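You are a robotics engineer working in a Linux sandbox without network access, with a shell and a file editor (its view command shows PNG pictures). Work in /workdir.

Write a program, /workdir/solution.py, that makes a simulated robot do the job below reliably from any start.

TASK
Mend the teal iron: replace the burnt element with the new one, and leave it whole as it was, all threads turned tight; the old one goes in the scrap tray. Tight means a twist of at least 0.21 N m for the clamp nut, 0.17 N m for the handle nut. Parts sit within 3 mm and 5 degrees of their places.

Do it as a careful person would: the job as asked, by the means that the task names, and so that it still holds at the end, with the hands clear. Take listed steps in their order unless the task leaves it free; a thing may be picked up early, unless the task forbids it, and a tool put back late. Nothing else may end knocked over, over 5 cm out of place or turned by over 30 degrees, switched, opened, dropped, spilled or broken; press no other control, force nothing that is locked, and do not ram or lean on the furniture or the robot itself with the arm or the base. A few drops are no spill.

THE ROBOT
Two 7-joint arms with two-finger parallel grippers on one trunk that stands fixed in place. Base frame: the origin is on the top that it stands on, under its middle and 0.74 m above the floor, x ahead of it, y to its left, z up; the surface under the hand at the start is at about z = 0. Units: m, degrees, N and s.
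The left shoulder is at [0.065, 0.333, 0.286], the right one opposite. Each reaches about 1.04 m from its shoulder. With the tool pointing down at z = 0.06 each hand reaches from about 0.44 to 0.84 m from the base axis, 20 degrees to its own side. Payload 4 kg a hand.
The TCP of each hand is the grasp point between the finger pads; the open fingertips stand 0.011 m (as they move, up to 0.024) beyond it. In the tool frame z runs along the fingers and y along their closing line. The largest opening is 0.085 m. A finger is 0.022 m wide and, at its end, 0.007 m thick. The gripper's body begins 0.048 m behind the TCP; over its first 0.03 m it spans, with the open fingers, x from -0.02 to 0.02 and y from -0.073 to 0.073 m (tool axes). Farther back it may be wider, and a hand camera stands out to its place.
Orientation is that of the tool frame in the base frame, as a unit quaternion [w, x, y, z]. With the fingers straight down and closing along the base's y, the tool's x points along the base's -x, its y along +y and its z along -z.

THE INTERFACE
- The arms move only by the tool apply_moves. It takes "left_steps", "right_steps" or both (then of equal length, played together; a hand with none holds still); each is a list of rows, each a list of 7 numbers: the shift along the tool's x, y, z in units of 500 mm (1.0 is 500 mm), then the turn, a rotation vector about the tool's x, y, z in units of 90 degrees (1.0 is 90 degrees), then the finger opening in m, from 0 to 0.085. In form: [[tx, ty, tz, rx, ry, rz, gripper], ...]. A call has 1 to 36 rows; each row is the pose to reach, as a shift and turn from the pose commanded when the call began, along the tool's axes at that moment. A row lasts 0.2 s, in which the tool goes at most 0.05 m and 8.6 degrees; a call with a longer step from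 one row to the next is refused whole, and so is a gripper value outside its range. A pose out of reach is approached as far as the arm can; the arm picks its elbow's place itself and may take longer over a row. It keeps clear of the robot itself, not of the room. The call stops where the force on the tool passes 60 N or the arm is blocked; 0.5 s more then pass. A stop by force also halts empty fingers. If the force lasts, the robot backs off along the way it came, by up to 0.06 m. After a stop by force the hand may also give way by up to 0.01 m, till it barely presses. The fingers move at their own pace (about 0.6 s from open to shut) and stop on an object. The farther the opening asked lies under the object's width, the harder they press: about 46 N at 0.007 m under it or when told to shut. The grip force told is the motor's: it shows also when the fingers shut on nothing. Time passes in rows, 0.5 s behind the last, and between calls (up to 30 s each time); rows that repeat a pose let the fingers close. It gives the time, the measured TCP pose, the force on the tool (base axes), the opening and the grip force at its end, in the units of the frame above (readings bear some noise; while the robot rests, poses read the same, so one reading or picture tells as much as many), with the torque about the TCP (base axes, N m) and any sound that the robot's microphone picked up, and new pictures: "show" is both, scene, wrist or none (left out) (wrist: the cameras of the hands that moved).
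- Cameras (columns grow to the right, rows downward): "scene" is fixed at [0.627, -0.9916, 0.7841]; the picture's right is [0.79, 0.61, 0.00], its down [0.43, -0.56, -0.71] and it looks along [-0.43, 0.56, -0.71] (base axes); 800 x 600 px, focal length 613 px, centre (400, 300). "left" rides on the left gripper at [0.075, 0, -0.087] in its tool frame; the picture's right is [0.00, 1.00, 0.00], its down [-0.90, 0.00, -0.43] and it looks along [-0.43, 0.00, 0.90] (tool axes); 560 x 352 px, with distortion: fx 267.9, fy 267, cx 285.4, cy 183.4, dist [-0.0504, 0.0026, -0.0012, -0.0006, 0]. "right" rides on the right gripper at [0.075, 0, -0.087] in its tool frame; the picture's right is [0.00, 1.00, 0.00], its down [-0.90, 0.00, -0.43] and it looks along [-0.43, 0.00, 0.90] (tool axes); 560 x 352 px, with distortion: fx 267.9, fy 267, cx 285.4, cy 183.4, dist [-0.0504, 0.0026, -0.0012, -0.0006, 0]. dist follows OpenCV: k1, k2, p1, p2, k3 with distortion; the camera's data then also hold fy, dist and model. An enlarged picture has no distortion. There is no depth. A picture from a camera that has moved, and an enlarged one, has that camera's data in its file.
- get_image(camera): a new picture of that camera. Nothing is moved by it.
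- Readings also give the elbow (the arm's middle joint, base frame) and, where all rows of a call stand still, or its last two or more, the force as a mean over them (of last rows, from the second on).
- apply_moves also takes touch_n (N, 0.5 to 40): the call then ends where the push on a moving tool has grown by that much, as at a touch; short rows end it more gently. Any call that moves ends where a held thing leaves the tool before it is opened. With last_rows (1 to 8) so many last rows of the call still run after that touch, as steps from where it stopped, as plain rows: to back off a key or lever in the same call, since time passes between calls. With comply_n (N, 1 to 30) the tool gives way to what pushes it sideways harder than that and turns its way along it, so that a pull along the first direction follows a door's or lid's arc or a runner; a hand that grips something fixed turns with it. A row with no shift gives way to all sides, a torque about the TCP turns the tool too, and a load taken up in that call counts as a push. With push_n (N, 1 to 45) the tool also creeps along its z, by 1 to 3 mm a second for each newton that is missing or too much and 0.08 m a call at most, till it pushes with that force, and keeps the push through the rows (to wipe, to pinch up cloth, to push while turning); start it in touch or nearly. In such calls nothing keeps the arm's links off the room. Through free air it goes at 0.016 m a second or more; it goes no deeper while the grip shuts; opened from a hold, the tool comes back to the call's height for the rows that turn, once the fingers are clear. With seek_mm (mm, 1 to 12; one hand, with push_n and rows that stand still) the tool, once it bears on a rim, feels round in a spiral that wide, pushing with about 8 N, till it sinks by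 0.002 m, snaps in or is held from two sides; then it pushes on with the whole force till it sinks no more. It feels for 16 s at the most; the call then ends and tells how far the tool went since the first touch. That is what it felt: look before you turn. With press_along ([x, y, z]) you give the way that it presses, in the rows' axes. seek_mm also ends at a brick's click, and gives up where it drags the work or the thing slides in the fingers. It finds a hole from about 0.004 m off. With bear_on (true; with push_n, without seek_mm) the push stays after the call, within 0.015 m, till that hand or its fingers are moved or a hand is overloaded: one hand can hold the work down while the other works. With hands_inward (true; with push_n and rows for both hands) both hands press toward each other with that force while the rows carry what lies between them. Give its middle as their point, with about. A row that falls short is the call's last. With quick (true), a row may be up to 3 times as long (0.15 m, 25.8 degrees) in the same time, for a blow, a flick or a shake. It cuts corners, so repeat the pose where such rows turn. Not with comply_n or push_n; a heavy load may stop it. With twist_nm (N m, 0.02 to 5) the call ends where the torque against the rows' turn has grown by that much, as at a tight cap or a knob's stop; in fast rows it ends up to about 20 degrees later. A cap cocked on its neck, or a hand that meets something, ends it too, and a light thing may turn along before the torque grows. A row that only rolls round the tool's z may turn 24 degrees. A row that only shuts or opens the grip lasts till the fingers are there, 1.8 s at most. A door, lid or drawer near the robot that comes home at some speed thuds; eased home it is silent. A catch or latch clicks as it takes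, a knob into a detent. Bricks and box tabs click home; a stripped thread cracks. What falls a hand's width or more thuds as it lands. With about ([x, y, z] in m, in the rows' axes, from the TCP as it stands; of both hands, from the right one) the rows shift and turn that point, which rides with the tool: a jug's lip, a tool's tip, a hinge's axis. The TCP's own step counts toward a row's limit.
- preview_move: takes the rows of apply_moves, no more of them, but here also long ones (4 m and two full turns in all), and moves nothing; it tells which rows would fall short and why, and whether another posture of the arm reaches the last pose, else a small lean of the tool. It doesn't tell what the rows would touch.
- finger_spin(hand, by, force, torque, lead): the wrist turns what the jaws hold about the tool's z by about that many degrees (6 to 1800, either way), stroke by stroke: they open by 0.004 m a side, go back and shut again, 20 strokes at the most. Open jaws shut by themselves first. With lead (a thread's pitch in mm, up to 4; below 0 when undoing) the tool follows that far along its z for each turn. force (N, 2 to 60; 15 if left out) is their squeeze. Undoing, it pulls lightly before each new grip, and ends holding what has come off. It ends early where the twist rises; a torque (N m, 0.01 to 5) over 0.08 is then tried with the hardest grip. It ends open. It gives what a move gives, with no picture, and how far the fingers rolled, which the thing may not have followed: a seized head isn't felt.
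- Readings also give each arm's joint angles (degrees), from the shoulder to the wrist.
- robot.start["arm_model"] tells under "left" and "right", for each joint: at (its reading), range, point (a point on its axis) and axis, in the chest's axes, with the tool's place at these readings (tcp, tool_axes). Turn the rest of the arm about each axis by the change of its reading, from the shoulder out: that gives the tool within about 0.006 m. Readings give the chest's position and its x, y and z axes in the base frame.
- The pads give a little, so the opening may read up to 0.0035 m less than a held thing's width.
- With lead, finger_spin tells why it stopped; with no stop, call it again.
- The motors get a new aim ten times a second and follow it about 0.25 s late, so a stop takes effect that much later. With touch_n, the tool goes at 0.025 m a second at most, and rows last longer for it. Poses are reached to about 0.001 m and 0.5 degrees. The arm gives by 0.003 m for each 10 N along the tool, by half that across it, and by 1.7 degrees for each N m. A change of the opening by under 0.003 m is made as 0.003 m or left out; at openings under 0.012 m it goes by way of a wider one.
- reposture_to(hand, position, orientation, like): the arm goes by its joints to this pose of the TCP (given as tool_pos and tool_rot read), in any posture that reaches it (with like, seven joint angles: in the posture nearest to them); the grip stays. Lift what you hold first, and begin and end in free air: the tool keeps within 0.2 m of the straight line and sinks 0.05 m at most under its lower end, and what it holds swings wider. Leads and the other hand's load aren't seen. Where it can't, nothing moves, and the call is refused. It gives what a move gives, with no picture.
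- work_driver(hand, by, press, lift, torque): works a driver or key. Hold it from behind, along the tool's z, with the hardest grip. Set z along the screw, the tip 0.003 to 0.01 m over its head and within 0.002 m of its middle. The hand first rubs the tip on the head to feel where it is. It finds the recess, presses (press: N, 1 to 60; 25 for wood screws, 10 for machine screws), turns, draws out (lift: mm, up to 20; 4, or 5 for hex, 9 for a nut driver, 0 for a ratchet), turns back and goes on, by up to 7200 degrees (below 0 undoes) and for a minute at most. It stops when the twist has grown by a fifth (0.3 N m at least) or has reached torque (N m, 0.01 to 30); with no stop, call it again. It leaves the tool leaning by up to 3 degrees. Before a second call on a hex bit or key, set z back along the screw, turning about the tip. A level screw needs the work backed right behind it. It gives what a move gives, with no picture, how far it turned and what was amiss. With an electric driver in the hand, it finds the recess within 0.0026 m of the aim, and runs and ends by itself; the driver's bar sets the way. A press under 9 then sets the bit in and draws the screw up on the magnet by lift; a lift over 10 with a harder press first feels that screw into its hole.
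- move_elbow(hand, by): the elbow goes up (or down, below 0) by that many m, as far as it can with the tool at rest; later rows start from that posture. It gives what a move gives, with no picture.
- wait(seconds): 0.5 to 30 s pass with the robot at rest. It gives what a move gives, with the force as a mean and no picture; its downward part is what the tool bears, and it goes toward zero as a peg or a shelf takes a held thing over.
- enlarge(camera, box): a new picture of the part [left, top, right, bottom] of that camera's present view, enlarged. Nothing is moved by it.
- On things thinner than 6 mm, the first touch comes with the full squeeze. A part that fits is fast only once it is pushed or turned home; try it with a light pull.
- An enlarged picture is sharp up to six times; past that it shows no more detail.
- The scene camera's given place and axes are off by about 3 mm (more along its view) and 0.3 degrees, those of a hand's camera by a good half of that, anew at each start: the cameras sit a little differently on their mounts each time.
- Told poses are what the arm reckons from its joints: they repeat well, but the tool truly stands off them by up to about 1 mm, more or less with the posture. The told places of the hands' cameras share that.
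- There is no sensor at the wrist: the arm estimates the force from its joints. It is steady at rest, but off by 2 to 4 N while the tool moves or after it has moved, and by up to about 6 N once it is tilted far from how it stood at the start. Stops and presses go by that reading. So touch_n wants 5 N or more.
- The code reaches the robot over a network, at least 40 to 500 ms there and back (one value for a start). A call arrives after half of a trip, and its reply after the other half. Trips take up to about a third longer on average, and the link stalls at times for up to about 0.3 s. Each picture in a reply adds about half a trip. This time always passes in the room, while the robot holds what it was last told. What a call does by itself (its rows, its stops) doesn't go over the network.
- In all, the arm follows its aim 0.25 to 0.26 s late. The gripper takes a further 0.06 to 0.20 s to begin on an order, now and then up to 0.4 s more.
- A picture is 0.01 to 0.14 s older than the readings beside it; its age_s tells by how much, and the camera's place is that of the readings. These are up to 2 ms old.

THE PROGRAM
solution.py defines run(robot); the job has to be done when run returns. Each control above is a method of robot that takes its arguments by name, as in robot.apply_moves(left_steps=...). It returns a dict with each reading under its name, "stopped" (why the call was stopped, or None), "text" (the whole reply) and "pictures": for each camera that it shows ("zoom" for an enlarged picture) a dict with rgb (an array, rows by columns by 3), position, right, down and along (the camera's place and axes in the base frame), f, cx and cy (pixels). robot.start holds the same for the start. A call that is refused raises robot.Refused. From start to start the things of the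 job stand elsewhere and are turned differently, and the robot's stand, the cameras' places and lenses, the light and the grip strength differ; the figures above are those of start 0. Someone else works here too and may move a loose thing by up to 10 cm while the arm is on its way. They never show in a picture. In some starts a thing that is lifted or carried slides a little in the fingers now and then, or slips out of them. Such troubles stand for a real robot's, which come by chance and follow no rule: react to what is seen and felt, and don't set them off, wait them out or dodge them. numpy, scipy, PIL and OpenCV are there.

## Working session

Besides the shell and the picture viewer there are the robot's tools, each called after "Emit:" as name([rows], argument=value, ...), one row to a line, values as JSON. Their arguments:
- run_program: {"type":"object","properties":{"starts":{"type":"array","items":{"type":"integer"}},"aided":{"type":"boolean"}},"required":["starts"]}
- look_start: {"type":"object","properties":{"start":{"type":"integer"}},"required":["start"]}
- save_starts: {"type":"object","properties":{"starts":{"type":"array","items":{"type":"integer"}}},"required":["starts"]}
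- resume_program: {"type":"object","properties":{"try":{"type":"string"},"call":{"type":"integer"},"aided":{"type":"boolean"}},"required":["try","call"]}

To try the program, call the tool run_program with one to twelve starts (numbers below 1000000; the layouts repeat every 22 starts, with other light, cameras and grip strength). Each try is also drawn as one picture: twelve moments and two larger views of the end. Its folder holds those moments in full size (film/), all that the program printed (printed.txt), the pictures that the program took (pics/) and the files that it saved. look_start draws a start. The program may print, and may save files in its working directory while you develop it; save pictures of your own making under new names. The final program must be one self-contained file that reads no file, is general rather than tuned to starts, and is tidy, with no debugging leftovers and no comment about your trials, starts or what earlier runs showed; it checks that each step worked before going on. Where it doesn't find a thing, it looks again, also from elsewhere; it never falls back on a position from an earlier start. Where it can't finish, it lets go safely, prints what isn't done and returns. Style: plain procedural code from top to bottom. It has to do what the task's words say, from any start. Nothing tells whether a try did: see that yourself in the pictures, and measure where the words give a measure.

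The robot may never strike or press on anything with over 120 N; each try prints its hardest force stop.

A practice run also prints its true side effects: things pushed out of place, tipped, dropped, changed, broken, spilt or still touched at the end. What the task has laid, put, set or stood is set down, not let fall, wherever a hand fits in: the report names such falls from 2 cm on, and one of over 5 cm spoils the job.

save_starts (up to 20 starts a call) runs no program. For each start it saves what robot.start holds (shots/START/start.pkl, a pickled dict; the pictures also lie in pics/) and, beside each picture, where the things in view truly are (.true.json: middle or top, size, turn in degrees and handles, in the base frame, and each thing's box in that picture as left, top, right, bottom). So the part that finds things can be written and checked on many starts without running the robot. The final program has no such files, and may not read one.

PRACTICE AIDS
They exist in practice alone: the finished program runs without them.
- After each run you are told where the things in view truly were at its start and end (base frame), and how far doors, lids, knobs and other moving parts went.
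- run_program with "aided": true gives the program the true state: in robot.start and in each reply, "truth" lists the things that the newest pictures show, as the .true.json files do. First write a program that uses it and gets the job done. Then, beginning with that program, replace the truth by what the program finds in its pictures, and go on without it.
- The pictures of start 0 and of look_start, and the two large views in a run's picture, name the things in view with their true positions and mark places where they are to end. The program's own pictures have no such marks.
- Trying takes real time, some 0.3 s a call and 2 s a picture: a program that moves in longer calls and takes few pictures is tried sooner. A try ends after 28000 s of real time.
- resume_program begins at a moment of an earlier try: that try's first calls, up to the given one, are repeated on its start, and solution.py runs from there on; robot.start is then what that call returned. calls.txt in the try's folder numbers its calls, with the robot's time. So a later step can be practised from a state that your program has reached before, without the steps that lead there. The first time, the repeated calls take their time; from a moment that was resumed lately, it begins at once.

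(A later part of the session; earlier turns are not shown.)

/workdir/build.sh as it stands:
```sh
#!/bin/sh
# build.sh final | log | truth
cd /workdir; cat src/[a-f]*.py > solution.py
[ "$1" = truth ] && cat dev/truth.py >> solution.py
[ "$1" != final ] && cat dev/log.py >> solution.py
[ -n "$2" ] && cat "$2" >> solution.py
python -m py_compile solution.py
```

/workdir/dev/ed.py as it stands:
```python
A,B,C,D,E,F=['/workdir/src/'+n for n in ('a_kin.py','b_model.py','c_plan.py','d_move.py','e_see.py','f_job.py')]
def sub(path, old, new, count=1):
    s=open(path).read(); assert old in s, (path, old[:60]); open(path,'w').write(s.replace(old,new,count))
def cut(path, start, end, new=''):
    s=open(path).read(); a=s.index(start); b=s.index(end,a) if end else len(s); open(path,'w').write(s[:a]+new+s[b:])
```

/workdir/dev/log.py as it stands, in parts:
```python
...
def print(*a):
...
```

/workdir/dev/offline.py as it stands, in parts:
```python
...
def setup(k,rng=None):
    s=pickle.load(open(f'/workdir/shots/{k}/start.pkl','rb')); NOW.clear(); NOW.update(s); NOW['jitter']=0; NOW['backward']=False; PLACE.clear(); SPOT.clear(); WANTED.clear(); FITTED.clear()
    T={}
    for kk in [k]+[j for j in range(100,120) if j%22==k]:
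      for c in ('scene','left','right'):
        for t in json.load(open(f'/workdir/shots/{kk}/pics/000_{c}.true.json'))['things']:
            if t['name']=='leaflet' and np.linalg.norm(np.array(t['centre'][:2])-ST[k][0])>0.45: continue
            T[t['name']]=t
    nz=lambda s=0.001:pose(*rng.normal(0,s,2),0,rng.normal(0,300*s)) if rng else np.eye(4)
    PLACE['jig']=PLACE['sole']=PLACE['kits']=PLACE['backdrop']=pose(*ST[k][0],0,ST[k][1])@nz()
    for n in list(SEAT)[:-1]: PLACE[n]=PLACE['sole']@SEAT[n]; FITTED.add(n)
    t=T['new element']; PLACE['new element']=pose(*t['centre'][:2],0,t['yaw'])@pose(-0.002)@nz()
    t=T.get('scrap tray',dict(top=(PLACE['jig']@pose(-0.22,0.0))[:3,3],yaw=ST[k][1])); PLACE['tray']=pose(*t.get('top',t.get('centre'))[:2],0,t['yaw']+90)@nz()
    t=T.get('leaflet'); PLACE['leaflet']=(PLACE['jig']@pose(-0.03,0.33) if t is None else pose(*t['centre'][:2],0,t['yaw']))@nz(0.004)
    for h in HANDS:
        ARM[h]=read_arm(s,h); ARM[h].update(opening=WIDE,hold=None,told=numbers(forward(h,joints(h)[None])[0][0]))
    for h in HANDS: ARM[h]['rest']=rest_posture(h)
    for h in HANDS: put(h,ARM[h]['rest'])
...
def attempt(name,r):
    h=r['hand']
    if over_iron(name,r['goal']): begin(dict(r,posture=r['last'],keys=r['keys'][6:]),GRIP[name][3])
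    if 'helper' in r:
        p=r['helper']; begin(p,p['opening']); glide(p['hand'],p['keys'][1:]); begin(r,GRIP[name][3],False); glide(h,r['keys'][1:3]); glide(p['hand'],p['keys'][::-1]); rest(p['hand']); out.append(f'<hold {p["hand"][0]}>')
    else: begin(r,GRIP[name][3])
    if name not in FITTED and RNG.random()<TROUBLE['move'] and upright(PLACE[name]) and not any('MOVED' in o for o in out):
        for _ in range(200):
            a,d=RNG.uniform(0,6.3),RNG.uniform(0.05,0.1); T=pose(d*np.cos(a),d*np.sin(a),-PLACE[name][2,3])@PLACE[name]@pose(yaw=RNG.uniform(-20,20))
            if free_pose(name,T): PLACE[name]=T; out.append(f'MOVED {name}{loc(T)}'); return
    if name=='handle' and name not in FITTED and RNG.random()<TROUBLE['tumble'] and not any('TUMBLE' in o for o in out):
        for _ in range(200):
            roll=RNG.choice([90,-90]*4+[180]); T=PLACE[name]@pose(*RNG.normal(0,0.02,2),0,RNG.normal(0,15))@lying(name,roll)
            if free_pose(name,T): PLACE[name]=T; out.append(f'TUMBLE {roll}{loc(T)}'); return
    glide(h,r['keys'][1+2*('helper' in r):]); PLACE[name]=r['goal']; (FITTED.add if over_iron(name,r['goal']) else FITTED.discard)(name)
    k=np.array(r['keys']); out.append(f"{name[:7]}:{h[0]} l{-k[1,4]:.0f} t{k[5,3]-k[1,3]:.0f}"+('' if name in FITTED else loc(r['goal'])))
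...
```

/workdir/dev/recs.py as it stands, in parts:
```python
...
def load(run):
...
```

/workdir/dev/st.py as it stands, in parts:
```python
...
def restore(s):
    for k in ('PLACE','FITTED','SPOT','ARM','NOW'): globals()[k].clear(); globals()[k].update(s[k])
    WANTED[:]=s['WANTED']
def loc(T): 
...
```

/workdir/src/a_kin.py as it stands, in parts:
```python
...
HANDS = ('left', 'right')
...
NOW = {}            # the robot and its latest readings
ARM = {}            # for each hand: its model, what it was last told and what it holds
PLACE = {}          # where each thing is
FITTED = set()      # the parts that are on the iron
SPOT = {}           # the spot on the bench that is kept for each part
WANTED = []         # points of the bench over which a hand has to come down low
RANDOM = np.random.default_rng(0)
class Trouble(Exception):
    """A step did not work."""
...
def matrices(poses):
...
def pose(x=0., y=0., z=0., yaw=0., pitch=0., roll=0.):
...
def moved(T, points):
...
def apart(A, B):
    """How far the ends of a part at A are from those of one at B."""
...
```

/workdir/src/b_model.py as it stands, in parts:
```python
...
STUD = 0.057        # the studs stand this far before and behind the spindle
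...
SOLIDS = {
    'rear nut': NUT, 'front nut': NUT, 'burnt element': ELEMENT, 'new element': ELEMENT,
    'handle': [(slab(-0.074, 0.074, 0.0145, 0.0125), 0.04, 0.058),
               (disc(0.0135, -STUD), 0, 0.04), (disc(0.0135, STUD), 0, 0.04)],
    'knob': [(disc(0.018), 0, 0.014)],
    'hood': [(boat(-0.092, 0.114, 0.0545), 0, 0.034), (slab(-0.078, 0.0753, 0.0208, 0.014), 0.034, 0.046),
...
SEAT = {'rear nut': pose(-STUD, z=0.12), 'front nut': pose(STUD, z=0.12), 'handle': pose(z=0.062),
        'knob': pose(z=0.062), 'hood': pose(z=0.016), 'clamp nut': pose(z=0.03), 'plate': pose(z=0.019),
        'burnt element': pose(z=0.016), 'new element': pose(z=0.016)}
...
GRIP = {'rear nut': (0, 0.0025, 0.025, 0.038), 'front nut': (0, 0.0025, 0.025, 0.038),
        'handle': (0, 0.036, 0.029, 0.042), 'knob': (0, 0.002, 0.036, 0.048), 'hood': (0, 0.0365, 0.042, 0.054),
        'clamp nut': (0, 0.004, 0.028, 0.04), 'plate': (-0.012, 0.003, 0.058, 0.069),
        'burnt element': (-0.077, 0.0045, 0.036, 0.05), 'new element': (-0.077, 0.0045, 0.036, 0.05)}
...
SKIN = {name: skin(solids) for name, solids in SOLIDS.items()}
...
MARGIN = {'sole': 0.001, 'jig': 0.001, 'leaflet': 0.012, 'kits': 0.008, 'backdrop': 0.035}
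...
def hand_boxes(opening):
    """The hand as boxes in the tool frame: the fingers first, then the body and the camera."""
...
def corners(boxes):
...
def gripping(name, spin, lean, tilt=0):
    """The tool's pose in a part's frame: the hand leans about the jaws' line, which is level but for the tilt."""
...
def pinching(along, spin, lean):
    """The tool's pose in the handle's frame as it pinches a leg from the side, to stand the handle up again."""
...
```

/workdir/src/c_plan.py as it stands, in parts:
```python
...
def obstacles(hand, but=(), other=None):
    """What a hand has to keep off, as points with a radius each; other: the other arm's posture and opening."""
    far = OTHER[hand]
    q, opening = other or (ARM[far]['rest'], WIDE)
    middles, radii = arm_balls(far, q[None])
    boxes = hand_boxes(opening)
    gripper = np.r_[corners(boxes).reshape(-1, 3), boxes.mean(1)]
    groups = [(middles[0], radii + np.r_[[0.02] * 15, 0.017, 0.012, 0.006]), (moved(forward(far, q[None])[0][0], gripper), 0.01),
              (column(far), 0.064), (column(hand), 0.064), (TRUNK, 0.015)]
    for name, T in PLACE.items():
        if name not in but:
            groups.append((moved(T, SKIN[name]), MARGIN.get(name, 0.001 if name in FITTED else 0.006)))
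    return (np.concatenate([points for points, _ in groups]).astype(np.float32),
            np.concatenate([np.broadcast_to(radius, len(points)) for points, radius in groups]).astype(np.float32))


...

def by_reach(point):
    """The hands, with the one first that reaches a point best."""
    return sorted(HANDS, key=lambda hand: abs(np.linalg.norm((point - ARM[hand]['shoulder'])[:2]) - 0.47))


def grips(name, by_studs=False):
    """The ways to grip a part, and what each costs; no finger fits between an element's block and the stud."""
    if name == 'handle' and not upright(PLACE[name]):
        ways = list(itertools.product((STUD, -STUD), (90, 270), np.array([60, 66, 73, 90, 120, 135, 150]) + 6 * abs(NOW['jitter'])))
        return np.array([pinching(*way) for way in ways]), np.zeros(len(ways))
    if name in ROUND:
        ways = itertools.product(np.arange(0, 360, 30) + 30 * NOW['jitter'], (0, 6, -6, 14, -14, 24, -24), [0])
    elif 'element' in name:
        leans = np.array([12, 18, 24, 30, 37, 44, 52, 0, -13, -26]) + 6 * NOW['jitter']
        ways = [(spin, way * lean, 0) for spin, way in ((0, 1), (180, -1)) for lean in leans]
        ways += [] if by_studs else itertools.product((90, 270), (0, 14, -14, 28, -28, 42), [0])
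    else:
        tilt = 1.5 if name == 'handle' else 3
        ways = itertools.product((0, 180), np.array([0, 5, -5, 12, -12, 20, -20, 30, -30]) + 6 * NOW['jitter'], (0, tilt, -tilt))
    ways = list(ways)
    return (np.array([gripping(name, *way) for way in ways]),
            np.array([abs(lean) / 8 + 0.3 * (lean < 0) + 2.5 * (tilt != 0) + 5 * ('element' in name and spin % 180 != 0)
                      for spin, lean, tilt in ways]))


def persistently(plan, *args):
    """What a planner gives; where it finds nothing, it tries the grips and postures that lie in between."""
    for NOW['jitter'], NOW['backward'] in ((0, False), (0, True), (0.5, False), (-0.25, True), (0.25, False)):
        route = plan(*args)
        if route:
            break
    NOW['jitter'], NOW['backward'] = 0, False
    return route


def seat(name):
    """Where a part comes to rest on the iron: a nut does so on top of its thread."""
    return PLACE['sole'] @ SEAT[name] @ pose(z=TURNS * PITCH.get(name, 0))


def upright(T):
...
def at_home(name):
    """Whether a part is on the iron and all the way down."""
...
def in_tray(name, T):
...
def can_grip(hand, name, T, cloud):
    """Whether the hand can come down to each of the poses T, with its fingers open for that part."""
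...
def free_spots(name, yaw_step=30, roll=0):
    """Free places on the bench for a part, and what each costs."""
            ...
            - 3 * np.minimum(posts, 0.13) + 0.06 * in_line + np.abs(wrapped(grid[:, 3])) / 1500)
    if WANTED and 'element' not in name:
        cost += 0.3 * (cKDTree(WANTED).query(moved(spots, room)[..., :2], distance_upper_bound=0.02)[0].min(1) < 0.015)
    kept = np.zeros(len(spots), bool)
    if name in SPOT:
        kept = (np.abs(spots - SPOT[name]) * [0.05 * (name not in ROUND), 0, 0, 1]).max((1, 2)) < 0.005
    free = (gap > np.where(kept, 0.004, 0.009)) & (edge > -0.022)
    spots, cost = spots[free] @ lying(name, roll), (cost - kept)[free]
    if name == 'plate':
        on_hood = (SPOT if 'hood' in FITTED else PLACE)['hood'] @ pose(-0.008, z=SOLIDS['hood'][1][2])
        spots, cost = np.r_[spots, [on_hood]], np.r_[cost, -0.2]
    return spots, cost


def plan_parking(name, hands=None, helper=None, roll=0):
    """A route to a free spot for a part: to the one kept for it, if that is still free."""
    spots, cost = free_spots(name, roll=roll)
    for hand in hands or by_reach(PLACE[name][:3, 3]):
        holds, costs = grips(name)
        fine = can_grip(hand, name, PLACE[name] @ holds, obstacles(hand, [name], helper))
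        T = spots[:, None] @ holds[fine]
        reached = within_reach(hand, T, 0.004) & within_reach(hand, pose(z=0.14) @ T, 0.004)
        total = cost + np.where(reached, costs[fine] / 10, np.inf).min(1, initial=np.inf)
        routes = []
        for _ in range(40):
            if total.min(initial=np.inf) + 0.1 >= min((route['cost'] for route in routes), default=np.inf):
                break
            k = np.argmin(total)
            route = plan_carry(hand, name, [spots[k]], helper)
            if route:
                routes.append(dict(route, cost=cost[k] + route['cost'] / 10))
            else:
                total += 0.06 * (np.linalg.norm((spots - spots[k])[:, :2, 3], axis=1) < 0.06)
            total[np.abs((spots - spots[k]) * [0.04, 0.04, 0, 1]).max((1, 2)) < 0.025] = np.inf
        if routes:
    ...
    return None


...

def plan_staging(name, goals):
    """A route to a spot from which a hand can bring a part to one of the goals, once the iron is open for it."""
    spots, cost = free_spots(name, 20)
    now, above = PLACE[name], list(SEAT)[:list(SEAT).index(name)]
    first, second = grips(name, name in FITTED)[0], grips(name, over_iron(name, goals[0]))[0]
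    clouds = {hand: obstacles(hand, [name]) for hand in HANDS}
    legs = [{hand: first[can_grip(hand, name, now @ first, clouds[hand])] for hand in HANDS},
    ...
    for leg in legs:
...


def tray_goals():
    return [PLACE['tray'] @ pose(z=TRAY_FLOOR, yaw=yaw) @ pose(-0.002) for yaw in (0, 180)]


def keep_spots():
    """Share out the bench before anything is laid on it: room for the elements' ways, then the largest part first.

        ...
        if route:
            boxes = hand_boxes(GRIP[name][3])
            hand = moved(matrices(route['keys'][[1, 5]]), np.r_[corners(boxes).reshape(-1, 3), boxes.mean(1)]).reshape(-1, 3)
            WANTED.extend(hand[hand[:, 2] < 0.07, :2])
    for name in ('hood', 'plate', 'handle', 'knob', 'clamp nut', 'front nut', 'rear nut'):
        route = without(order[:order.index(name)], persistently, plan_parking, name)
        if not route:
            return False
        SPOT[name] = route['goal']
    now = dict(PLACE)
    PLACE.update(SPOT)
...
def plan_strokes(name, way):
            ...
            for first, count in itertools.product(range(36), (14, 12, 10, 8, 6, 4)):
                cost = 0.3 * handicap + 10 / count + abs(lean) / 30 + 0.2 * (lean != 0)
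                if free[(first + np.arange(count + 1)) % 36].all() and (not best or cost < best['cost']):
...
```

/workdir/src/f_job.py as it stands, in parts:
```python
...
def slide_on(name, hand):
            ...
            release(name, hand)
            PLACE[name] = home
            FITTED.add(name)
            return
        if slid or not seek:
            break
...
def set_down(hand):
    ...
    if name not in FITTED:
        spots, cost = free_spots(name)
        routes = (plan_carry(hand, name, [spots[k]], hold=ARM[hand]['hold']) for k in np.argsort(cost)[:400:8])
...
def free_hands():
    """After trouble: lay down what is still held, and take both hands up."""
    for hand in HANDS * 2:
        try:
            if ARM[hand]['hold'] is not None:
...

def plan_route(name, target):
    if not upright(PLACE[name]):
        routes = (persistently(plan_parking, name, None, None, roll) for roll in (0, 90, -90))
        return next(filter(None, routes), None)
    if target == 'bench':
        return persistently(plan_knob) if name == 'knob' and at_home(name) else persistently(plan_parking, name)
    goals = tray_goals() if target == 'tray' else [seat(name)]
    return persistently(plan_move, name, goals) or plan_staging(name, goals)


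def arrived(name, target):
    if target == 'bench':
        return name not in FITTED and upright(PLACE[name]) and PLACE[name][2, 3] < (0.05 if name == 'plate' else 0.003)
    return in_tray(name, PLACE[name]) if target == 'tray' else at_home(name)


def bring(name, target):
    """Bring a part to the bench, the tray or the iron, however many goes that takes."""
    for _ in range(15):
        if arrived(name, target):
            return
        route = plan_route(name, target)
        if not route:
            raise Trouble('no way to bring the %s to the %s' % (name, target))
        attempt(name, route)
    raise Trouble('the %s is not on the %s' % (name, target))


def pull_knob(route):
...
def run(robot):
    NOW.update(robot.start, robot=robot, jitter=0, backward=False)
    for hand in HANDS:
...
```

```bash
cd /workdir; grep -l "slipped" runs/*/log.txt | while read f; do echo $f $(grep -h "slipped" $f | tr '\n' ' '); done; ls runs | tail -8; ls runs/$(ls runs | tail -1)
```

```text
runs/032_start12/log.txt >> PRINT Stopped, as the knob has slipped out of the fingers. Not done: take the knob off; take the hood off; take the clamp nut off; take the plate off; scrap the burnt element; fit the new element; fit the plate; fit the clamp nut; fit the hood; fit the knob; fit the handle; fit the front nut; fit the rear nut.
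runs/032_start3/log.txt >> PRINT the handle has slipped out of the fingers raise Dropped('the %s has slipped out of the fingers' % arm['part']) <run_path>.Dropped: the handle has slipped out of the fingers
runs/033_start24/log.txt >> PRINT the handle has slipped out of the fingers >> PRINT the hood has slipped out of the fingers
runs/033_start28/log.txt >> PRINT the handle has slipped out of the fingers raise Dropped('the %s has slipped out of the fingers' % arm['part']) <run_path>.Dropped: the handle has slipped out of the fingers
runs/033_start30/log.txt >> PRINT the hood has slipped out of the fingers
035_start1
035_start18
035_start6
035_start8
036_start44
036_start45
036_start46
036_start47
calls.txt
film
film.png
log.txt
pics
printed.txt
records.pkl
solution.py
start.pkl
states.pkl
```

```bash
cd /workdir/dev; cat > /tmp/e1.py <<'EOF'
exec(open('/workdir/dev/ed.py').read())
sub(C,"""            groups.append((moved(T, SKIN[name]), MARGIN.get(name, 0.001 if name in FITTED else 0.006)))""",
"""            margin = MARGIN.get(name, 0.001 if name in FITTED else 0.006)
            groups.append((moved(T, SKIN[name]), max(margin * NOW['care'], 0.001)))""")
sub(C,"""    return sorted(HANDS, key=lambda hand: abs(np.linalg.norm((point - ARM[hand]['shoulder'])[:2]) - 0.47))
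""","""    return sorted(HANDS, key=lambda hand: abs(np.linalg.norm((point - ARM[hand]['shoulder'])[:2]) - 0.47) + doubt(0.15))
""")
sub(C,"""def by_reach(point):""",'''def doubt(scale, count=None):
    """Costs by chance that grow as a step keeps going wrong, so that it is tried in other ways."""
    return RANDOM.uniform(0, scale * max(NOW['troubles'] - 1, 0), count)


def by_reach(point):''')
sub(C,"""        ways = list(itertools.product((STUD, -STUD), (90, 270), np.array([60, 66, 73, 90, 120, 135, 150]) + 6 * abs(NOW['jitter'])))
        return np.array([pinching(*way) for way in ways]), np.zeros(len(ways))
""","""        leans = np.array([60, 66, 73, 90, 105, 120, 135, 150]) + 6 * abs(NOW['jitter'])
        ways = list(itertools.product((STUD, -STUD), (90, 270), np.r_[leans, -leans]))
        return np.array([pinching(*way) for way in ways]), doubt(1, len(ways))
""")
sub(C,"""    return (np.array([gripping(name, *way) for way in ways]),
            np.array([abs(lean) / 8 + 0.3 * (lean < 0) + 2.5 * (tilt != 0) + 5 * ('element' in name and spin % 180 != 0)
                      for spin, lean, tilt in ways]))
""","""    costs = [abs(lean) / 8 + 0.3 * (lean < 0) + 2.5 * (tilt != 0) + 5 * ('element' in name and spin % 180 != 0)
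             for spin, lean, tilt in ways]
    return np.array([gripping(name, *way) for way in ways]), costs + doubt(1, len(ways))
""")
cut(C,"def persistently","def seat",'''def persistently(plan, *args):
    """What a planner gives; where it finds nothing, it tries the grips and postures in between, and closer margins."""
    for jitter, backward, care in ((0, False, 1), (0, True, 1), (0.5, False, 1), (-0.25, True, 0.6), (0.25, False, 0.35)):
        NOW.update(jitter=jitter, backward=backward, care=care)
        route = plan(*args)
        if route:
            break
    NOW.update(jitter=0, backward=False, care=1)
    return route


''')
sub(C,"def plan_parking(name, hands=None, helper=None, roll=0):","def plan_parking(name, hands=None, helper=None):")
sub(C,"spots, cost = free_spots(name, roll=roll)","spots, cost = free_spots(name)")
sub(C,"""def plan_staging(name, goals):
    \"\"\"A route to a spot from which a hand can bring a part to one of the goals, once the iron is open for it.\"\"\"
    spots, cost = free_spots(name, 20)
""","""def plan_staging(name, goals):
    \"\"\"A route to a spot from which a hand can bring a part to one of the goals, once the iron is open for it.

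    A part that has fallen over is laid on its side there.\"\"\"
    spots, cost = free_spots(name, 20, 0 if upright(PLACE[name]) else np.copysign(90, PLACE[name][2, 1]))
""")
sub(C,"""def tray_goals():""",'''def righting_goals(name):
    """Some spots where a hand that leans far has the room to stand a part up again."""
    spots, cost = free_spots(name)
    holds, clouds, goals = grips(name)[0], {hand: obstacles(hand, [name]) for hand in HANDS}, []
    for spot in spots[np.argsort(cost)[::5]]:
        if len(goals) < 30 and all(apart(spot, goal) > 0.04 for goal in goals):
            goals += [spot] * any(can_grip(hand, name, spot @ holds, clouds[hand]).any() for hand in HANDS)
    return goals


def tray_goals():''')
sub(C,"""def keep_spots():""",'''def keep_free(name, route):
    """Note where the hand is low over the bench on a part's route."""
    boxes = hand_boxes(GRIP[name][3])
    hand = moved(matrices(route['keys'][[1, 5]]), np.r_[corners(boxes).reshape(-1, 3), boxes.mean(1)]).reshape(-1, 3)
    WANTED.extend(hand[hand[:, 2] < 0.07, :2])


def keep_spots():''')
sub(C,"""            boxes = hand_boxes(GRIP[name][3])
            hand = moved(matrices(route['keys'][[1, 5]]), np.r_[corners(boxes).reshape(-1, 3), boxes.mean(1)]).reshape(-1, 3)
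            WANTED.extend(hand[hand[:, 2] < 0.07, :2])
    for name in ('hood'""","""            keep_free(name, route)
    for name in ('hood'""")
sub(C,"cost = 0.3 * handicap + 10 / count + abs(lean) / 30 + 0.2 * (lean != 0)","cost = 0.3 * handicap + 10 / count + abs(lean) / 30 + 0.2 * (lean != 0) + doubt(0.3)")
cut(F,"def plan_route","def arrived",'''def plan_route(name, target):
    if not upright(PLACE[name]):
        goals = righting_goals(name)
    elif target == 'bench':
        return persistently(plan_knob) if name == 'knob' and at_home(name) else persistently(plan_parking, name)
    else:
        goals = tray_goals() if target == 'tray' else [seat(name)]
    return goals and (persistently(plan_move, name, goals) or persistently(plan_staging, name, goals))


def clear_way(name, target):
    """Lay another part elsewhere if it is what keeps this one from its target; tell whether there was one."""
    loose = [other for other in SEAT if other != name and other not in FITTED and not in_tray(other, PLACE[other])]
    for other in sorted(loose, key=lambda other: np.linalg.norm((PLACE[other] - PLACE[name])[:2, 3]))[:4]:
        T = PLACE.pop(other)
        route = plan_route(name, target)
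        PLACE[other] = T
        if route:
            keep_free(name, route)
            SPOT.pop(other, None)
            route = persistently(plan_parking, other)
            if route:
                attempt(other, route)
                return True
    return False


''')
sub(F,"""        if not route:
            raise Trouble('no way to bring the %s to the %s' % (name, target))
        attempt(name, route)
""","""        if route:
            attempt(name, route)
        elif not clear_way(name, target):
            raise Trouble('the %s has no way to the %s' % (name, target))
""")
sub(F,"""    for _ in range(15):
        if arrived(name, target):
            return
""","""    for _ in range(15):
        if arrived(name, target):
            NOW['troubles'] = 0
            return
""")
sub(F,"""    for hand in HANDS * 2:
        try:""","""    NOW['troubles'] += 1
    for hand in HANDS * 2:
        try:""")
sub(F,"jitter=0, backward=False)","jitter=0, backward=False, care=1, troubles=0)")
EOF
python /tmp/e1.py; sed -i "s/NOW\['backward'\]=False;/NOW.update(backward=False,care=1,troubles=0);/" offline.py; sed -i "s/    WANTED\[:\]=s\['WANTED'\]/    WANTED[:]=s['WANTED']; NOW.setdefault('care',1); NOW.setdefault('troubles',0)/" st.py
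grep -n "SPOT" ../src/*.py
cat > t_right3.py <<'EOF'
exec(open('offline.py').read().split("if __name__")[0])
for f in sys.argv[2:]:
    restore(pickle.load(open(f,'rb'))); out=[]; RNG=np.random.default_rng(0); t0=time.time()
    try: bring(sys.argv[1],'iron')
    except Trouble as e: out.append('FAILED '+str(e))
    print(f,f'{time.time()-t0:.0f}s',' '.join(out),flush=True)
EOF
(python t_right3.py handle /tmp/st0_1.pkl /tmp/st9_1.pkl &  python t_right3.py 'new element' /tmp/st7_1.pkl; wait)
```

```text
../src/a_kin.py:23:SPOT = {}           # the spot on the bench that is kept for each part
../src/c_plan.py:304:    taken = [moved(T, SKIN[other]) for other, T in [*PLACE.items(), *SPOT.items()] if other != name and T[2, 3] < 0.04]
../src/c_plan.py:327:    if name in SPOT:
../src/c_plan.py:328:        kept = (np.abs(spots - SPOT[name]) * [0.05 * (name not in ROUND), 0, 0, 1]).max((1, 2)) < 0.005
../src/c_plan.py:332:        on_hood = (SPOT if 'hood' in FITTED else PLACE)['hood'] @ pose(-0.008, z=SOLIDS['hood'][1][2])
../src/c_plan.py:424:    SPOT.clear()
../src/c_plan.py:434:        SPOT[name] = route['goal']
../src/c_plan.py:436:    PLACE.update(SPOT)
../src/f_job.py:235:            SPOT.pop(other, None)
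../src/f_job.py:397:        kept = dict(SPOT)
../src/f_job.py:398:        SPOT.clear()
../src/f_job.py:400:        SPOT.update(kept)
/tmp/st7_1.pkl 7s new ele:r l-2 t186(0.25,-0.07,0) new ele:r l12 t0
/tmp/st0_1.pkl 24s handle:r l30 t-40(0.22,-0.07,-40) handle:l l-30 t40(0.25,-0.04,0) handle:l l5 t0(0.19,-0.14,0) handle:r l-0 t0
/tmp/st9_1.pkl 71s handle:r l30 t20(-0.18,0.14,-160) handle:r l-30 t-20(-0.16,0.16,-180) handle:r l-32 t180
```

```bash
cd /workdir/dev; cat > /tmp/e1.py <<'EOF'
exec(open('/workdir/dev/ed.py').read())
sub(C,"""    if name == 'plate':
        on_hood = (SPOT if 'hood' in FITTED else PLACE)['hood'] @ pose(-0.008, z=SOLIDS['hood'][1][2])
        spots, cost = np.r_[spots, [on_hood]], np.r_[cost, -0.2]
""","""    hood = (SPOT if 'hood' in FITTED else PLACE).get('hood')
    if name == 'plate' and hood is not None:
        spots, cost = np.r_[spots, [hood @ pose(-0.008, z=SOLIDS['hood'][1][2])]], np.r_[cost, -0.2]
""")
sub(F,"""            PLACE[name] = home
            FITTED.add(name)
""","""            PLACE[name] = home
            FITTED.add(name)
            SPOT.pop(name, None)
""")
EOF
python /tmp/e1.py; sed -i "s/(FITTED.add if over_iron(name,r\['goal'\]) else FITTED.discard)(name)/(FITTED.add if over_iron(name,r['goal']) else FITTED.discard)(name); name in FITTED and SPOT.pop(name,0)/" offline.py
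cd /workdir; ./build.sh log; cd dev; (OMP_NUM_THREADS=1 nohup python offline.py 2 0.15 1 $(seq 0 21) > /tmp/o0.txt 2>&1 &)
```

```text
(no output)
```

Emit:
run_program(starts=[28,3,24,18,44,46], aided=true)

```text
start 28: the program ran to its end; ended at 775 s after 264 calls; force stops 0; side effects: none; picture: runs/037_start28/film.png
truly, at the start (base frame, m): new element middle [0.213, -0.284, 0.012], turned -112.0 degrees; iron hood middle [0.15, -0.538, 0.039], turned 90.0 degrees; iron handle middle [0.15, -0.542, 0.091], turned 90.0 degrees; heat knob middle [0.15, -0.542, 0.069], turned 90.0 degrees; handle nut middle [0.15, -0.599, 0.127], turned 90.0 degrees; handle nut middle [0.15, -0.485, 0.127], turned 90.0 degrees; scrap tray top [0.079, -0.77, 0.004], turned 102.0 degrees; blue reel middle [0.25, -0.12, 0.021], turned -90.0 degrees; red reel middle [0.25, -0.045, 0.021], turned -90.0 degrees; yellow bobbin middle [0.26, 0.025, 0.006], turned -90.0 degrees; yellow reel middle [0.175, -0.12, 0.021], turned -90.0 degrees; green reel middle [0.175, -0.045, 0.021], turned -90.0 degrees; scrap tray middle [0.079, -0.77, 0.011], turned 102.0 degrees; soleplate middle [0.15, -0.531, 0.07], turned 90.0 degrees; leaflet middle [-0.187, -0.542, 0.133], turned 88.0 degrees; reel pin middle [0.105, -0.085, 0.044], turned -90.0 degrees
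truly, at the end (base frame, m): new element middle [0.213, -0.284, 0.012], turned -112.0 degrees; iron hood middle [0.148, -0.539, 0.039], turned 90.0 degrees; iron handle middle [0.148, -0.543, 0.091], turned 90.0 degrees; heat knob middle [0.149, -0.542, 0.069], turned 90.0 degrees; handle nut middle [0.29, -0.401, 0.007], turned 89.0 degrees; handle nut middle [0.148, -0.486, 0.133], turned 166.0 degrees; scrap tray top [0.079, -0.77, 0.004], turned 102.0 degrees; soleplate middle [0.149, -0.531, 0.07], turned 90.0 degrees; reel pin middle [0.105, -0.185, 0.044], turned -90.0 degrees; leaflet middle [-0.187, -0.542, 0.133], turned 88.0 degrees; scrap tray middle [0.079, -0.77, 0.011], turned 102.0 degrees; reel pin middle [0.105, -0.135, 0.044], turned -90.0 degrees; yellow reel middle [0.175, -0.12, 0.021], turned -90.0 degrees; blue reel middle [0.25, -0.12, 0.021], turned -90.0 degrees; reel pin middle [0.105, -0.085, 0.044], turned -90.0 degrees
Stopped, as the front nut cannot be undone. Not done: take the front nut off; take the handle off; take the knob off; take the hood off; take the clamp nut off; take the plate off; scrap the burnt element; fit the new element; fit the plate; fit the clamp nut; fit the hood; fit the knob; fit the handle; fit the front nut; fit the rear nut.

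start 3: the program ran to its end; ended at 1715 s after 644 calls; force stops 0; side effects: none; picture: runs/037_start3/film.png
truly, at the start (base frame, m): new element middle [0.363, -0.026, 0.012], turned -77.0 degrees; iron hood middle [0.487, -0.274, 0.039], turned 135.0 degrees; iron handle middle [0.489, -0.277, 0.091], turned 135.0 degrees; heat knob middle [0.489, -0.277, 0.069], turned 135.0 degrees; handle nut middle [0.53, -0.317, 0.127], turned 135.0 degrees; handle nut middle [0.449, -0.237, 0.127], turned 135.0 degrees; scrap tray top [0.682, -0.426, 0.004], turned 145.0 degrees; leaflet middle [0.383, -0.53, 0.133], turned 144.0 degrees; soleplate middle [0.481, -0.269, 0.07], turned 135.0 degrees; blue reel middle [0.262, 0.092, 0.021], turned -45.0 degrees; scrap tray middle [0.682, -0.426, 0.011], turned 145.0 degrees; reel pin middle [0.205, -0.056, 0.044], turned -45.0 degrees; grip pillar middle [0.707, -0.608, 0.023], turned -45.0 degrees; yellow reel middle [0.209, 0.039, 0.021], turned -45.0 degrees; wooden grip middle [0.672, -0.693, 0.012], turned 135.0 degrees; reel pin middle [0.17, -0.021, 0.044], turned -45.0 degrees
truly, at the end (base frame, m): new element middle [0.485, -0.275, 0.028], turned 135.0 degrees; iron hood middle [0.485, -0.273, 0.039], turned 135.0 degrees; iron handle middle [0.487, -0.276, 0.091], turned 135.0 degrees; heat knob middle [0.487, -0.276, 0.069], turned 135.0 degrees; handle nut middle [0.527, -0.316, 0.127], turned 107.0 degrees; handle nut middle [0.447, -0.235, 0.127], turned 106.0 degrees; burnt element middle [0.682, -0.429, 0.016], turned 56.0 degrees; scrap tray top [0.682, -0.426, 0.004], turned 145.0 degrees
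the new element has slid in the fingers
The iron is mended.

start 24: the program ran to its end; ended at 2990 s after 1248 calls; force stops 0; side effects: none; picture: runs/037_start24/film.png
truly, at the start (base frame, m): new element middle [0.178, -0.091, 0.012], turned 160.0 degrees; iron hood middle [0.2, -0.338, 0.039], turned 90.0 degrees; iron handle middle [0.2, -0.342, 0.091], turned 90.0 degrees; heat knob middle [0.2, -0.342, 0.069], turned 90.0 degrees; handle nut middle [0.2, -0.399, 0.127], turned 90.0 degrees; handle nut middle [0.2, -0.285, 0.127], turned 90.0 degrees; scrap tray top [0.223, -0.569, 0.004], turned 119.0 degrees; blue reel middle [0.3, 0.08, 0.021], turned -90.0 degrees; red reel middle [0.3, 0.155, 0.021], turned -90.0 degrees; yellow reel middle [0.225, 0.08, 0.021], turned -90.0 degrees; scrap tray middle [0.223, -0.569, 0.011], turned 119.0 degrees; soleplate middle [0.2, -0.33, 0.07], turned 90.0 degrees
truly, at the end (base frame, m): new element middle [0.198, -0.34, 0.028], turned 90.0 degrees; pressure plate middle [0.199, -0.331, 0.025], turned 90.0 degrees; iron hood middle [0.342, -0.11, 0.023], turned 90.0 degrees; iron handle middle [0.071, -0.182, 0.029], turned 90.0 degrees; clamp nut middle [0.331, -0.313, 0.007], turned -94.0 degrees; heat knob middle [0.319, -0.444, 0.007], turned 91.0 degrees; handle nut middle [0.181, -0.173, 0.007], turned 134.0 degrees; burnt element middle [0.224, -0.569, 0.016], turned 29.0 degrees; scrap tray top [0.223, -0.569, 0.004], turned 119.0 degrees; soleplate middle [0.199, -0.331, 0.07], turned 90.0 degrees; scrap tray middle [0.223, -0.569, 0.011], turned 119.0 degrees; reel pin middle [0.155, 0.015, 0.044], turned -90.0 degrees; blue reel middle [0.3, 0.08, 0.021],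 turned -90.0 degrees; yellow reel middle [0.225, 0.08, 0.021], turned -90.0 degrees; reel pin middle [0.155, 0.065, 0.044], turned -90.0 degrees; cockerel latch middle [0.29, -0.74, 0.037], turned 90.0 degrees
the rear nut has slipped out of the fingers
Stopped, as the clamp nut does not run down its thread. Not done: fit the clamp nut; fit the hood; fit the knob; fit the handle; fit the front nut; fit the rear nut.

start 18: the program ran to its end; ended at 3022 s after 1172 calls; force stops 0; side effects: none; picture: runs/037_start18/film.png
truly, at the start (base frame, m): new element middle [0.185, 0.045, 0.012], turned -177.0 degrees; iron hood middle [0.2, -0.238, 0.039], turned 90.0 degrees; iron handle middle [0.2, -0.242, 0.091], turned 90.0 degrees; heat knob middle [0.2, -0.242, 0.069], turned 90.0 degrees; handle nut middle [0.2, -0.299, 0.127], turned 90.0 degrees; handle nut middle [0.2, -0.185, 0.127], turned 90.0 degrees; scrap tray top [0.225, -0.49, 0.004], turned 104.0 degrees; cockerel latch middle [0.29, -0.64, 0.037], turned 90.0 degrees; scrap tray middle [0.225, -0.49, 0.011], turned 104.0 degrees; hinge pin middle [0.291, -0.72, 0.012], turned 90.0 degrees; brass nut middle [0.19, -0.63, 0.007], turned -90.0 degrees
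truly, at the end (base frame, m): new element middle [0.202, -0.239, 0.028], turned 90.0 degrees; pressure plate middle [0.201, -0.232, 0.025], turned 91.0 degrees; iron hood middle [0.051, -0.13, 0.023], turned 60.0 degrees; iron handle middle [0.311, -0.103, 0.029], turned 90.0 degrees; clamp nut middle [0.33, -0.243, 0.007], turned 165.0 degrees; heat knob middle [0.321, -0.352, 0.007], turned 90.0 degrees; handle nut middle [0.14, -0.022, 0.007], turned 90.0 degrees; burnt element middle [0.228, -0.491, 0.016], turned -165.0 degrees; scrap tray top [0.225, -0.49, 0.004], turned 104.0 degrees; soleplate middle [0.201, -0.231, 0.07], turned 91.0 degrees; scrap tray middle [0.225, -0.49, 0.011], turned 104.0 degrees; cockerel latch middle [0.29, -0.64, 0.037], turned 90.0 degrees; reel pin middle [0.155, 0.115, 0.044], turned -90.0 degrees; brass nut middle [0.19, -0.63, 0.007], turned -90.0 degrees; blue reel middle [0.3, 0.18, 0.021], turned -90.0 degrees
the front nut has slipped out of the fingers
the hood has slipped out of the fingers
the fingers did not close on the clamp nut
Stopped, as the clamp nut does not run down its thread. Not done: fit the clamp nut; fit the hood; fit the knob; fit the handle; fit the front nut; fit the rear nut.

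start 44: the program ran to its end; ended at 2062 s after 855 calls; force stops 0; side effects: none; picture: runs/037_start44/film.png
truly, at the start (base frame, m): new element middle [0.24, -0.272, 0.012], turned 48.0 degrees; iron hood middle [0.15, -0.538, 0.039], turned 90.0 degrees; iron handle middle [0.15, -0.542, 0.091], turned 90.0 degrees; heat knob middle [0.15, -0.542, 0.069], turned 90.0 degrees; handle nut middle [0.15, -0.599, 0.127], turned 90.0 degrees; handle nut middle [0.15, -0.485, 0.127], turned 90.0 degrees; scrap tray top [0.177, -0.749, 0.004], turned 99.0 degrees; grip pillar middle [0.07, -0.93, 0.023], turned -90.0 degrees; scrap tray middle [0.177, -0.749, 0.011], turned 99.0 degrees; brass nut middle [0.14, -0.93, 0.007], turned -90.0 degrees; cockerel latch middle [0.24, -0.94, 0.037], turned 90.0 degrees; wooden grip middle [-0.015, -0.965, 0.012], turned 90.0 degrees; grip pillar middle [0.07, -1.0, 0.023], turned -90.0 degrees; brass nut middle [0.14, -1.0, 0.007], turned -90.0 degrees; soleplate middle [0.15, -0.53, 0.07], turned 90.0 degrees; leaflet middle [-0.17, -0.553, 0.133], turned 99.0 degrees
truly, at the end (base frame, m): new element middle [0.149, -0.54, 0.027], turned 91.0 degrees; pressure plate middle [0.149, -0.53, 0.024], turned 91.0 degrees; iron hood middle [-0.02, -0.823, 0.033], turned 58.0 degrees; iron handle middle [0.291, -0.352, 0.029], turned 90.0 degrees; clamp nut middle [0.15, -0.541, 0.036], turned 148.0 degrees; heat knob middle [0.299, -0.651, 0.007], turned 89.0 degrees; handle nut middle [0.068, -0.862, 0.007], turned 96.0 degrees; handle nut middle [0.238, -0.853, 0.007], turned 94.0 degrees; burnt element middle [0.173, -0.75, 0.016], turned 9.0 degrees; scrap tray top [0.177, -0.749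, 0.004], turned 99.0 degrees; grip pillar middle [0.07, -0.93, 0.023], turned -90.0 degrees; wooden grip middle [-0.015, -0.966, 0.012], turned 90.0 degrees; scrap tray middle [0.177, -0.749, 0.011], turned 99.0 degrees; brass nut middle [0.14, -0.93, 0.007], turned -90.0 degrees; leaflet middle [-0.17, -0.553, 0.133], turned 99.0 degrees; grip pillar middle [0.07, -1.0, 0.023], turned -90.0 degrees
the right hand met something on its way down
the right hand met something on its way down
the right hand met something on its way down
the right hand met something on its way down
the right hand met something on its way down
the right hand met something on its way down
Stopped, as the hood is not on the iron. Not done: fit the hood; fit the knob; fit the handle; fit the front nut; fit the rear nut.

start 46: the program ran to its end; ended at 2809 s after 1219 calls; force stops 0; side effects: none; picture: runs/037_start46/film.png
truly, at the start (base frame, m): new element middle [0.178, -0.091, 0.012], turned 160.0 degrees; iron hood middle [0.2, -0.338, 0.039], turned 90.0 degrees; iron handle middle [0.2, -0.342, 0.091], turned 90.0 degrees; heat knob middle [0.2, -0.342, 0.069], turned 90.0 degrees; handle nut middle [0.2, -0.399, 0.127], turned 90.0 degrees; handle nut middle [0.2, -0.285, 0.127], turned 90.0 degrees; scrap tray middle [0.223, -0.569, 0.011], turned 119.0 degrees; cockerel latch middle [0.29, -0.74, 0.037], turned 90.0 degrees; soleplate middle [0.2, -0.33, 0.07], turned 90.0 degrees; blue reel middle [0.3, 0.08, 0.021], turned -90.0 degrees; red reel middle [0.3, 0.155, 0.021], turned -90.0 degrees; yellow reel middle [0.225, 0.08, 0.021], turned -90.0 degrees
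truly, at the end (base frame, m): new element middle [0.198, -0.34, 0.028], turned 90.0 degrees; pressure plate middle [0.199, -0.331, 0.025], turned 90.0 degrees; iron hood middle [0.34, -0.109, 0.023], turned 90.0 degrees; iron handle middle [0.06, -0.153, 0.029], turned 90.0 degrees; clamp nut middle [0.331, -0.312, 0.007], turned -46.0 degrees; heat knob middle [0.32, -0.442, 0.007], turned 89.0 degrees; handle nut middle [0.269, -0.013, 0.007], turned 97.0 degrees; burnt element middle [0.222, -0.571, 0.016], turned 28.0 degrees; scrap tray top [0.223, -0.569, 0.004], turned 119.0 degrees; soleplate middle [0.199, -0.331, 0.07], turned 90.0 degrees; scrap tray middle [0.223, -0.569, 0.011], turned 119.0 degrees; reel pin middle [0.155, 0.015, 0.044], turned -90.0 degrees; blue reel middle [0.3, 0.08, 0.021], turned -90.0 degrees; yellow reel middle [0.225, 0.08, 0.021], turned -90.0 degrees; reel pin middle [0.155, 0.065, 0.044], turned -90.0 degrees; cockerel latch middle [0.29, -0.74, 0.037], turned 90.0 degrees
Stopped, as the clamp nut does not run down its thread. Not done: fit the clamp nut; fit the hood; fit the knob; fit the handle; fit the front nut; fit the rear nut.
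```

```bash
cd /workdir; cat /tmp/o0.txt | cut -c1-330; grep -n "PRINT\|REFUSED" runs/037_start28/log.txt | cut -c1-200 | head; grep -n "^##\|^@@" runs/037_start28/log.txt | tail -32 | cut -c1-200
```

```text
0 67s MOVED new element(0.22,-0.10,-51) new ele:r l42 t51(0.01,0.15,0) spots 20s handle:r l-0 t0(0.19,-0.14,0) new ele:r l12 t0 TUMBLE -90(0.17,-0.17,3) handle:r l-15 t-3(-0.21,0.11,0) handle:r l-24 t0(0.02,-0.13,0) handle:r l0 t0
1 61s spots 7s handle:r l-0 t0(0.00,-0.13,0) new ele:r l12 t-28 MOVED plate(-0.13,0.16,-12) TUMBLE 90(0.02,-0.11,-4) handle:l l-30 t-56(0.16,0.09,-60) handle:r l-0 t60
2 226s spots 136s handle:l l5 t0(0.19,0.14,0) new ele:r l21 t-71 TUMBLE 90(0.21,0.15,21) handle:r l-28 t-201(-0.03,-0.13,-180) handle:r l-30 t-180
3 421s spots 11s handle:r l-0 t0(0.00,0.12,0) new ele:r l-18 t-148 TUMBLE 180(-0.00,0.12,8) FAILED the handle has no way to the iron
4 1770s spots 7s handle:r l-0 t0(0.00,-0.13,0) MOVED new element(0.30,-0.03,159) new ele:r l-14 t181(0.29,-0.07,-20) new ele:r l12 t20 TUMBLE 180(0.02,-0.14,-13) FAILED the handle has no way to the iron
5 528s spots 6s handle:r l-0 t0(-0.02,0.13,0) new ele:r l-18 t-107 TUMBLE 180(-0.03,0.11,-5) handle:r l44 t65(0.22,0.07,60) handle:l l-30 t-60(0.24,-0.08,0) MOVED handle(0.24,0.02,-8) handle:r l-0 t8
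6 75s spots 46s handle:r l-0 t0(-0.23,-0.10,0) new ele:l l-13 t203(0.25,-0.07,0) MOVED new element(0.30,-0.04,-1) new ele:r l44 t1 TUMBLE 90(-0.24,-0.11,-3) handle:r l-30 t3(-0.17,-0.11,0) handle:r l-0 t0
7 23s spots 7s handle:r l-0 t0(0.00,-0.13,0) new ele:r l12 t170 MOVED clamp nut(0.18,-0.14,9) TUMBLE 90(0.01,-0.11,6) handle:l l-24 t-6(0.11,-0.12,0) handle:r l-0 t0
8 163s MOVED new element(0.23,-0.08,-20) new ele:l l13 t100(0.21,0.06,80) spots 143s handle:l l-5 t-30(0.33,-0.07,-30) new ele:r l24 t-80 TUMBLE 90(0.35,-0.07,-55) handle:r l-24 t-125(-0.04,-0.13,-180) handle:r l-30 t-180
9 147s MOVED new element(0.31,-0.12,2) spots 129s handle:l l5 t30(0.32,-0.03,30) new ele:r l24 t-2 TUMBLE -90(0.27,-0.07,9) handle:l l-24 t51(0.21,0.04,60) handle:l l-0 t-60
10 35s new ele:r l28 t7(-0.01,0.15,0) spots 17s handle:r l-0 t0(0.19,-0.14,0) new ele:r l12 t0 TUMBLE -90(0.21,-0.12,-6) handle:r l30 t6(0.01,0.11,0) handle:r l-30 t0(-0.20,0.19,0) handle:r l-0 t0
11 122s spots 6s handle:r l-0 t0(0.00,-0.13,0) new ele:r l12 t173 MOVED hood(0.10,0.15,0) TUMBLE 180(-0.01,-0.14,13) handle:l l-60 t-13(0.02,-0.11,0) handle:r l-30 t90(0.19,0.06,90) handle:r l-0 t-90
12 100s new ele:l l-0 t-20(0.20,0.06,100) spots 61s handle:l l-0 t0(0.15,0.19,0) new ele:r l30 t-100 TUMBLE 90(0.16,0.18,14) handle:l l-30 t-14(0.24,-0.11,0) handle:l l-0 t0
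13 51s new ele:l l-13 t44(0.25,-0.07,0) spots 33s handle:r l-0 t0(0.00,-0.13,0) new ele:r l30 t0 TUMBLE 90(0.05,-0.11,7) handle:r l-24 t83(0.23,-0.05,90) handle:r l-20 t-90 MOVED front nut(-0.18,-0.16,13)
15:REFUSED reposture_to it found no way there; nothing moved
280:>> PRINT Stopped, as the front nut cannot be undone. Not done: take the front nut off; take the handle off; take the knob off; take the hood off; take the clamp nut off; take the plate off; scrap 
112:## [394] undo front nut 7
113:## [394] come_to_nut front nut 1
116:@@ sighted front nut #25 0s True scores [0.7] [ 0.1485 -0.4841  0.12   90.0343  0.      0.    ] moved 0.1 err [-1.5  0.9  0. ] yaw 0.0 tilt 0
126:## [439] come_to_nut front nut 1
129:@@ sighted front nut #26 0s True scores [0.69] [ 0.148  -0.4836  0.1208 90.0343  0.      0.    ] moved 0.7 err [-1.   1.4 -0.2] yaw 0.0 tilt 0
137:## [462] come_to_nut front nut 1
140:@@ sighted front nut #27 0s True scores [0.71] [ 0.1473 -0.4835  0.1212 90.0343  0.      0.    ] moved 0.8 err [-1.7  0.5  0.2] yaw 0.0 tilt 0
148:## [487] come_to_nut front nut 1
151:@@ sighted front nut #28 0s True scores [0.69] [ 0.1476 -0.4836  0.1216 90.0343  0.      0.    ] moved 0.4 err [-1.4  0.4 -0.4] yaw 0.0 tilt 0
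159:## [511] come_to_nut front nut 1
162:@@ sighted front nut #29 0s True scores [0.69] [ 0.1473 -0.4832  0.1219 90.0343  0.      0.    ] moved 0.5 err [-1.7  0.8 -0.1] yaw 0.0 tilt 0
170:## [534] come_to_nut front nut 1
173:@@ sighted front nut #30 0s True scores [0.69] [ 0.1471 -0.4838  0.1223 90.0343  0.      0.    ] moved 0.6 err [-1.9  0.2  0.3] yaw 0.0 tilt 0
181:## [558] come_to_nut front nut 1
184:@@ sighted front nut #31 0s True scores [0.69] [ 0.1471 -0.4833  0.1227 90.0343  0.      0.    ] moved 0.4 err [-1.9  1.7 -0.3] yaw 0.0 tilt 0
192:## [582] come_to_nut front nut 1
195:@@ sighted front nut #32 0s True scores [0.66] [ 0.1469 -0.4841  0.1231 90.0343  0.      0.    ] moved 0.7 err [-2.1  0.9  0.1] yaw 0.0 tilt 0
203:## [606] come_to_nut front nut 1
206:@@ sighted front nut #33 0s True scores [0.69] [ 0.1472 -0.4836  0.1235 90.0343  0.      0.    ] moved 0.5 err [-1.8  1.4  0.5] yaw 0.0 tilt 0
214:## [630] come_to_nut front nut 1
217:@@ sighted front nut #34 0s True scores [0.69] [ 0.1474 -0.4841  0.1239 90.0343  0.      0.    ] moved 0.5 err [-1.6  0.9 -0.1] yaw 0.0 tilt 0
225:## [653] come_to_nut front nut 1
228:@@ sighted front nut #35 0s True scores [0.66] [ 0.1475 -0.4842  0.1243 90.0343  0.      0.    ] moved 0.2 err [-1.5  0.8  0.3] yaw 0.0 tilt 0
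236:## [678] come_to_nut front nut 1
239:@@ sighted front nut #36 0s True scores [0.67] [ 0.1471 -0.4843  0.1247 90.0343  0.      0.    ] moved 0.5 err [-1.9  0.7 -0.3] yaw 0.0 tilt 0
247:## [702] come_to_nut front nut 1
250:@@ sighted front nut #37 0s True scores [0.65] [ 0.147  -0.4843  0.1251 90.0343  0.      0.    ] moved 0.1 err [-2.   0.7  0.1] yaw 0.0 tilt 0
258:## [726] come_to_nut front nut 1
261:@@ sighted front nut #38 0s True scores [0.67] [ 0.1467 -0.4843  0.1254 90.0343  0.      0.    ] moved 0.3 err [-1.3  0.7  0.4] yaw 0.0 tilt 0
269:## [750] come_to_nut front nut 1
272:@@ sighted front nut #39 0s True scores [0.68] [ 0.1471 -0.4847  0.1258 90.0343  0.      0.    ] moved 0.6 err [-0.9  0.3 -0.2] yaw 0.0 tilt 0
281:## [774] free_hands
```

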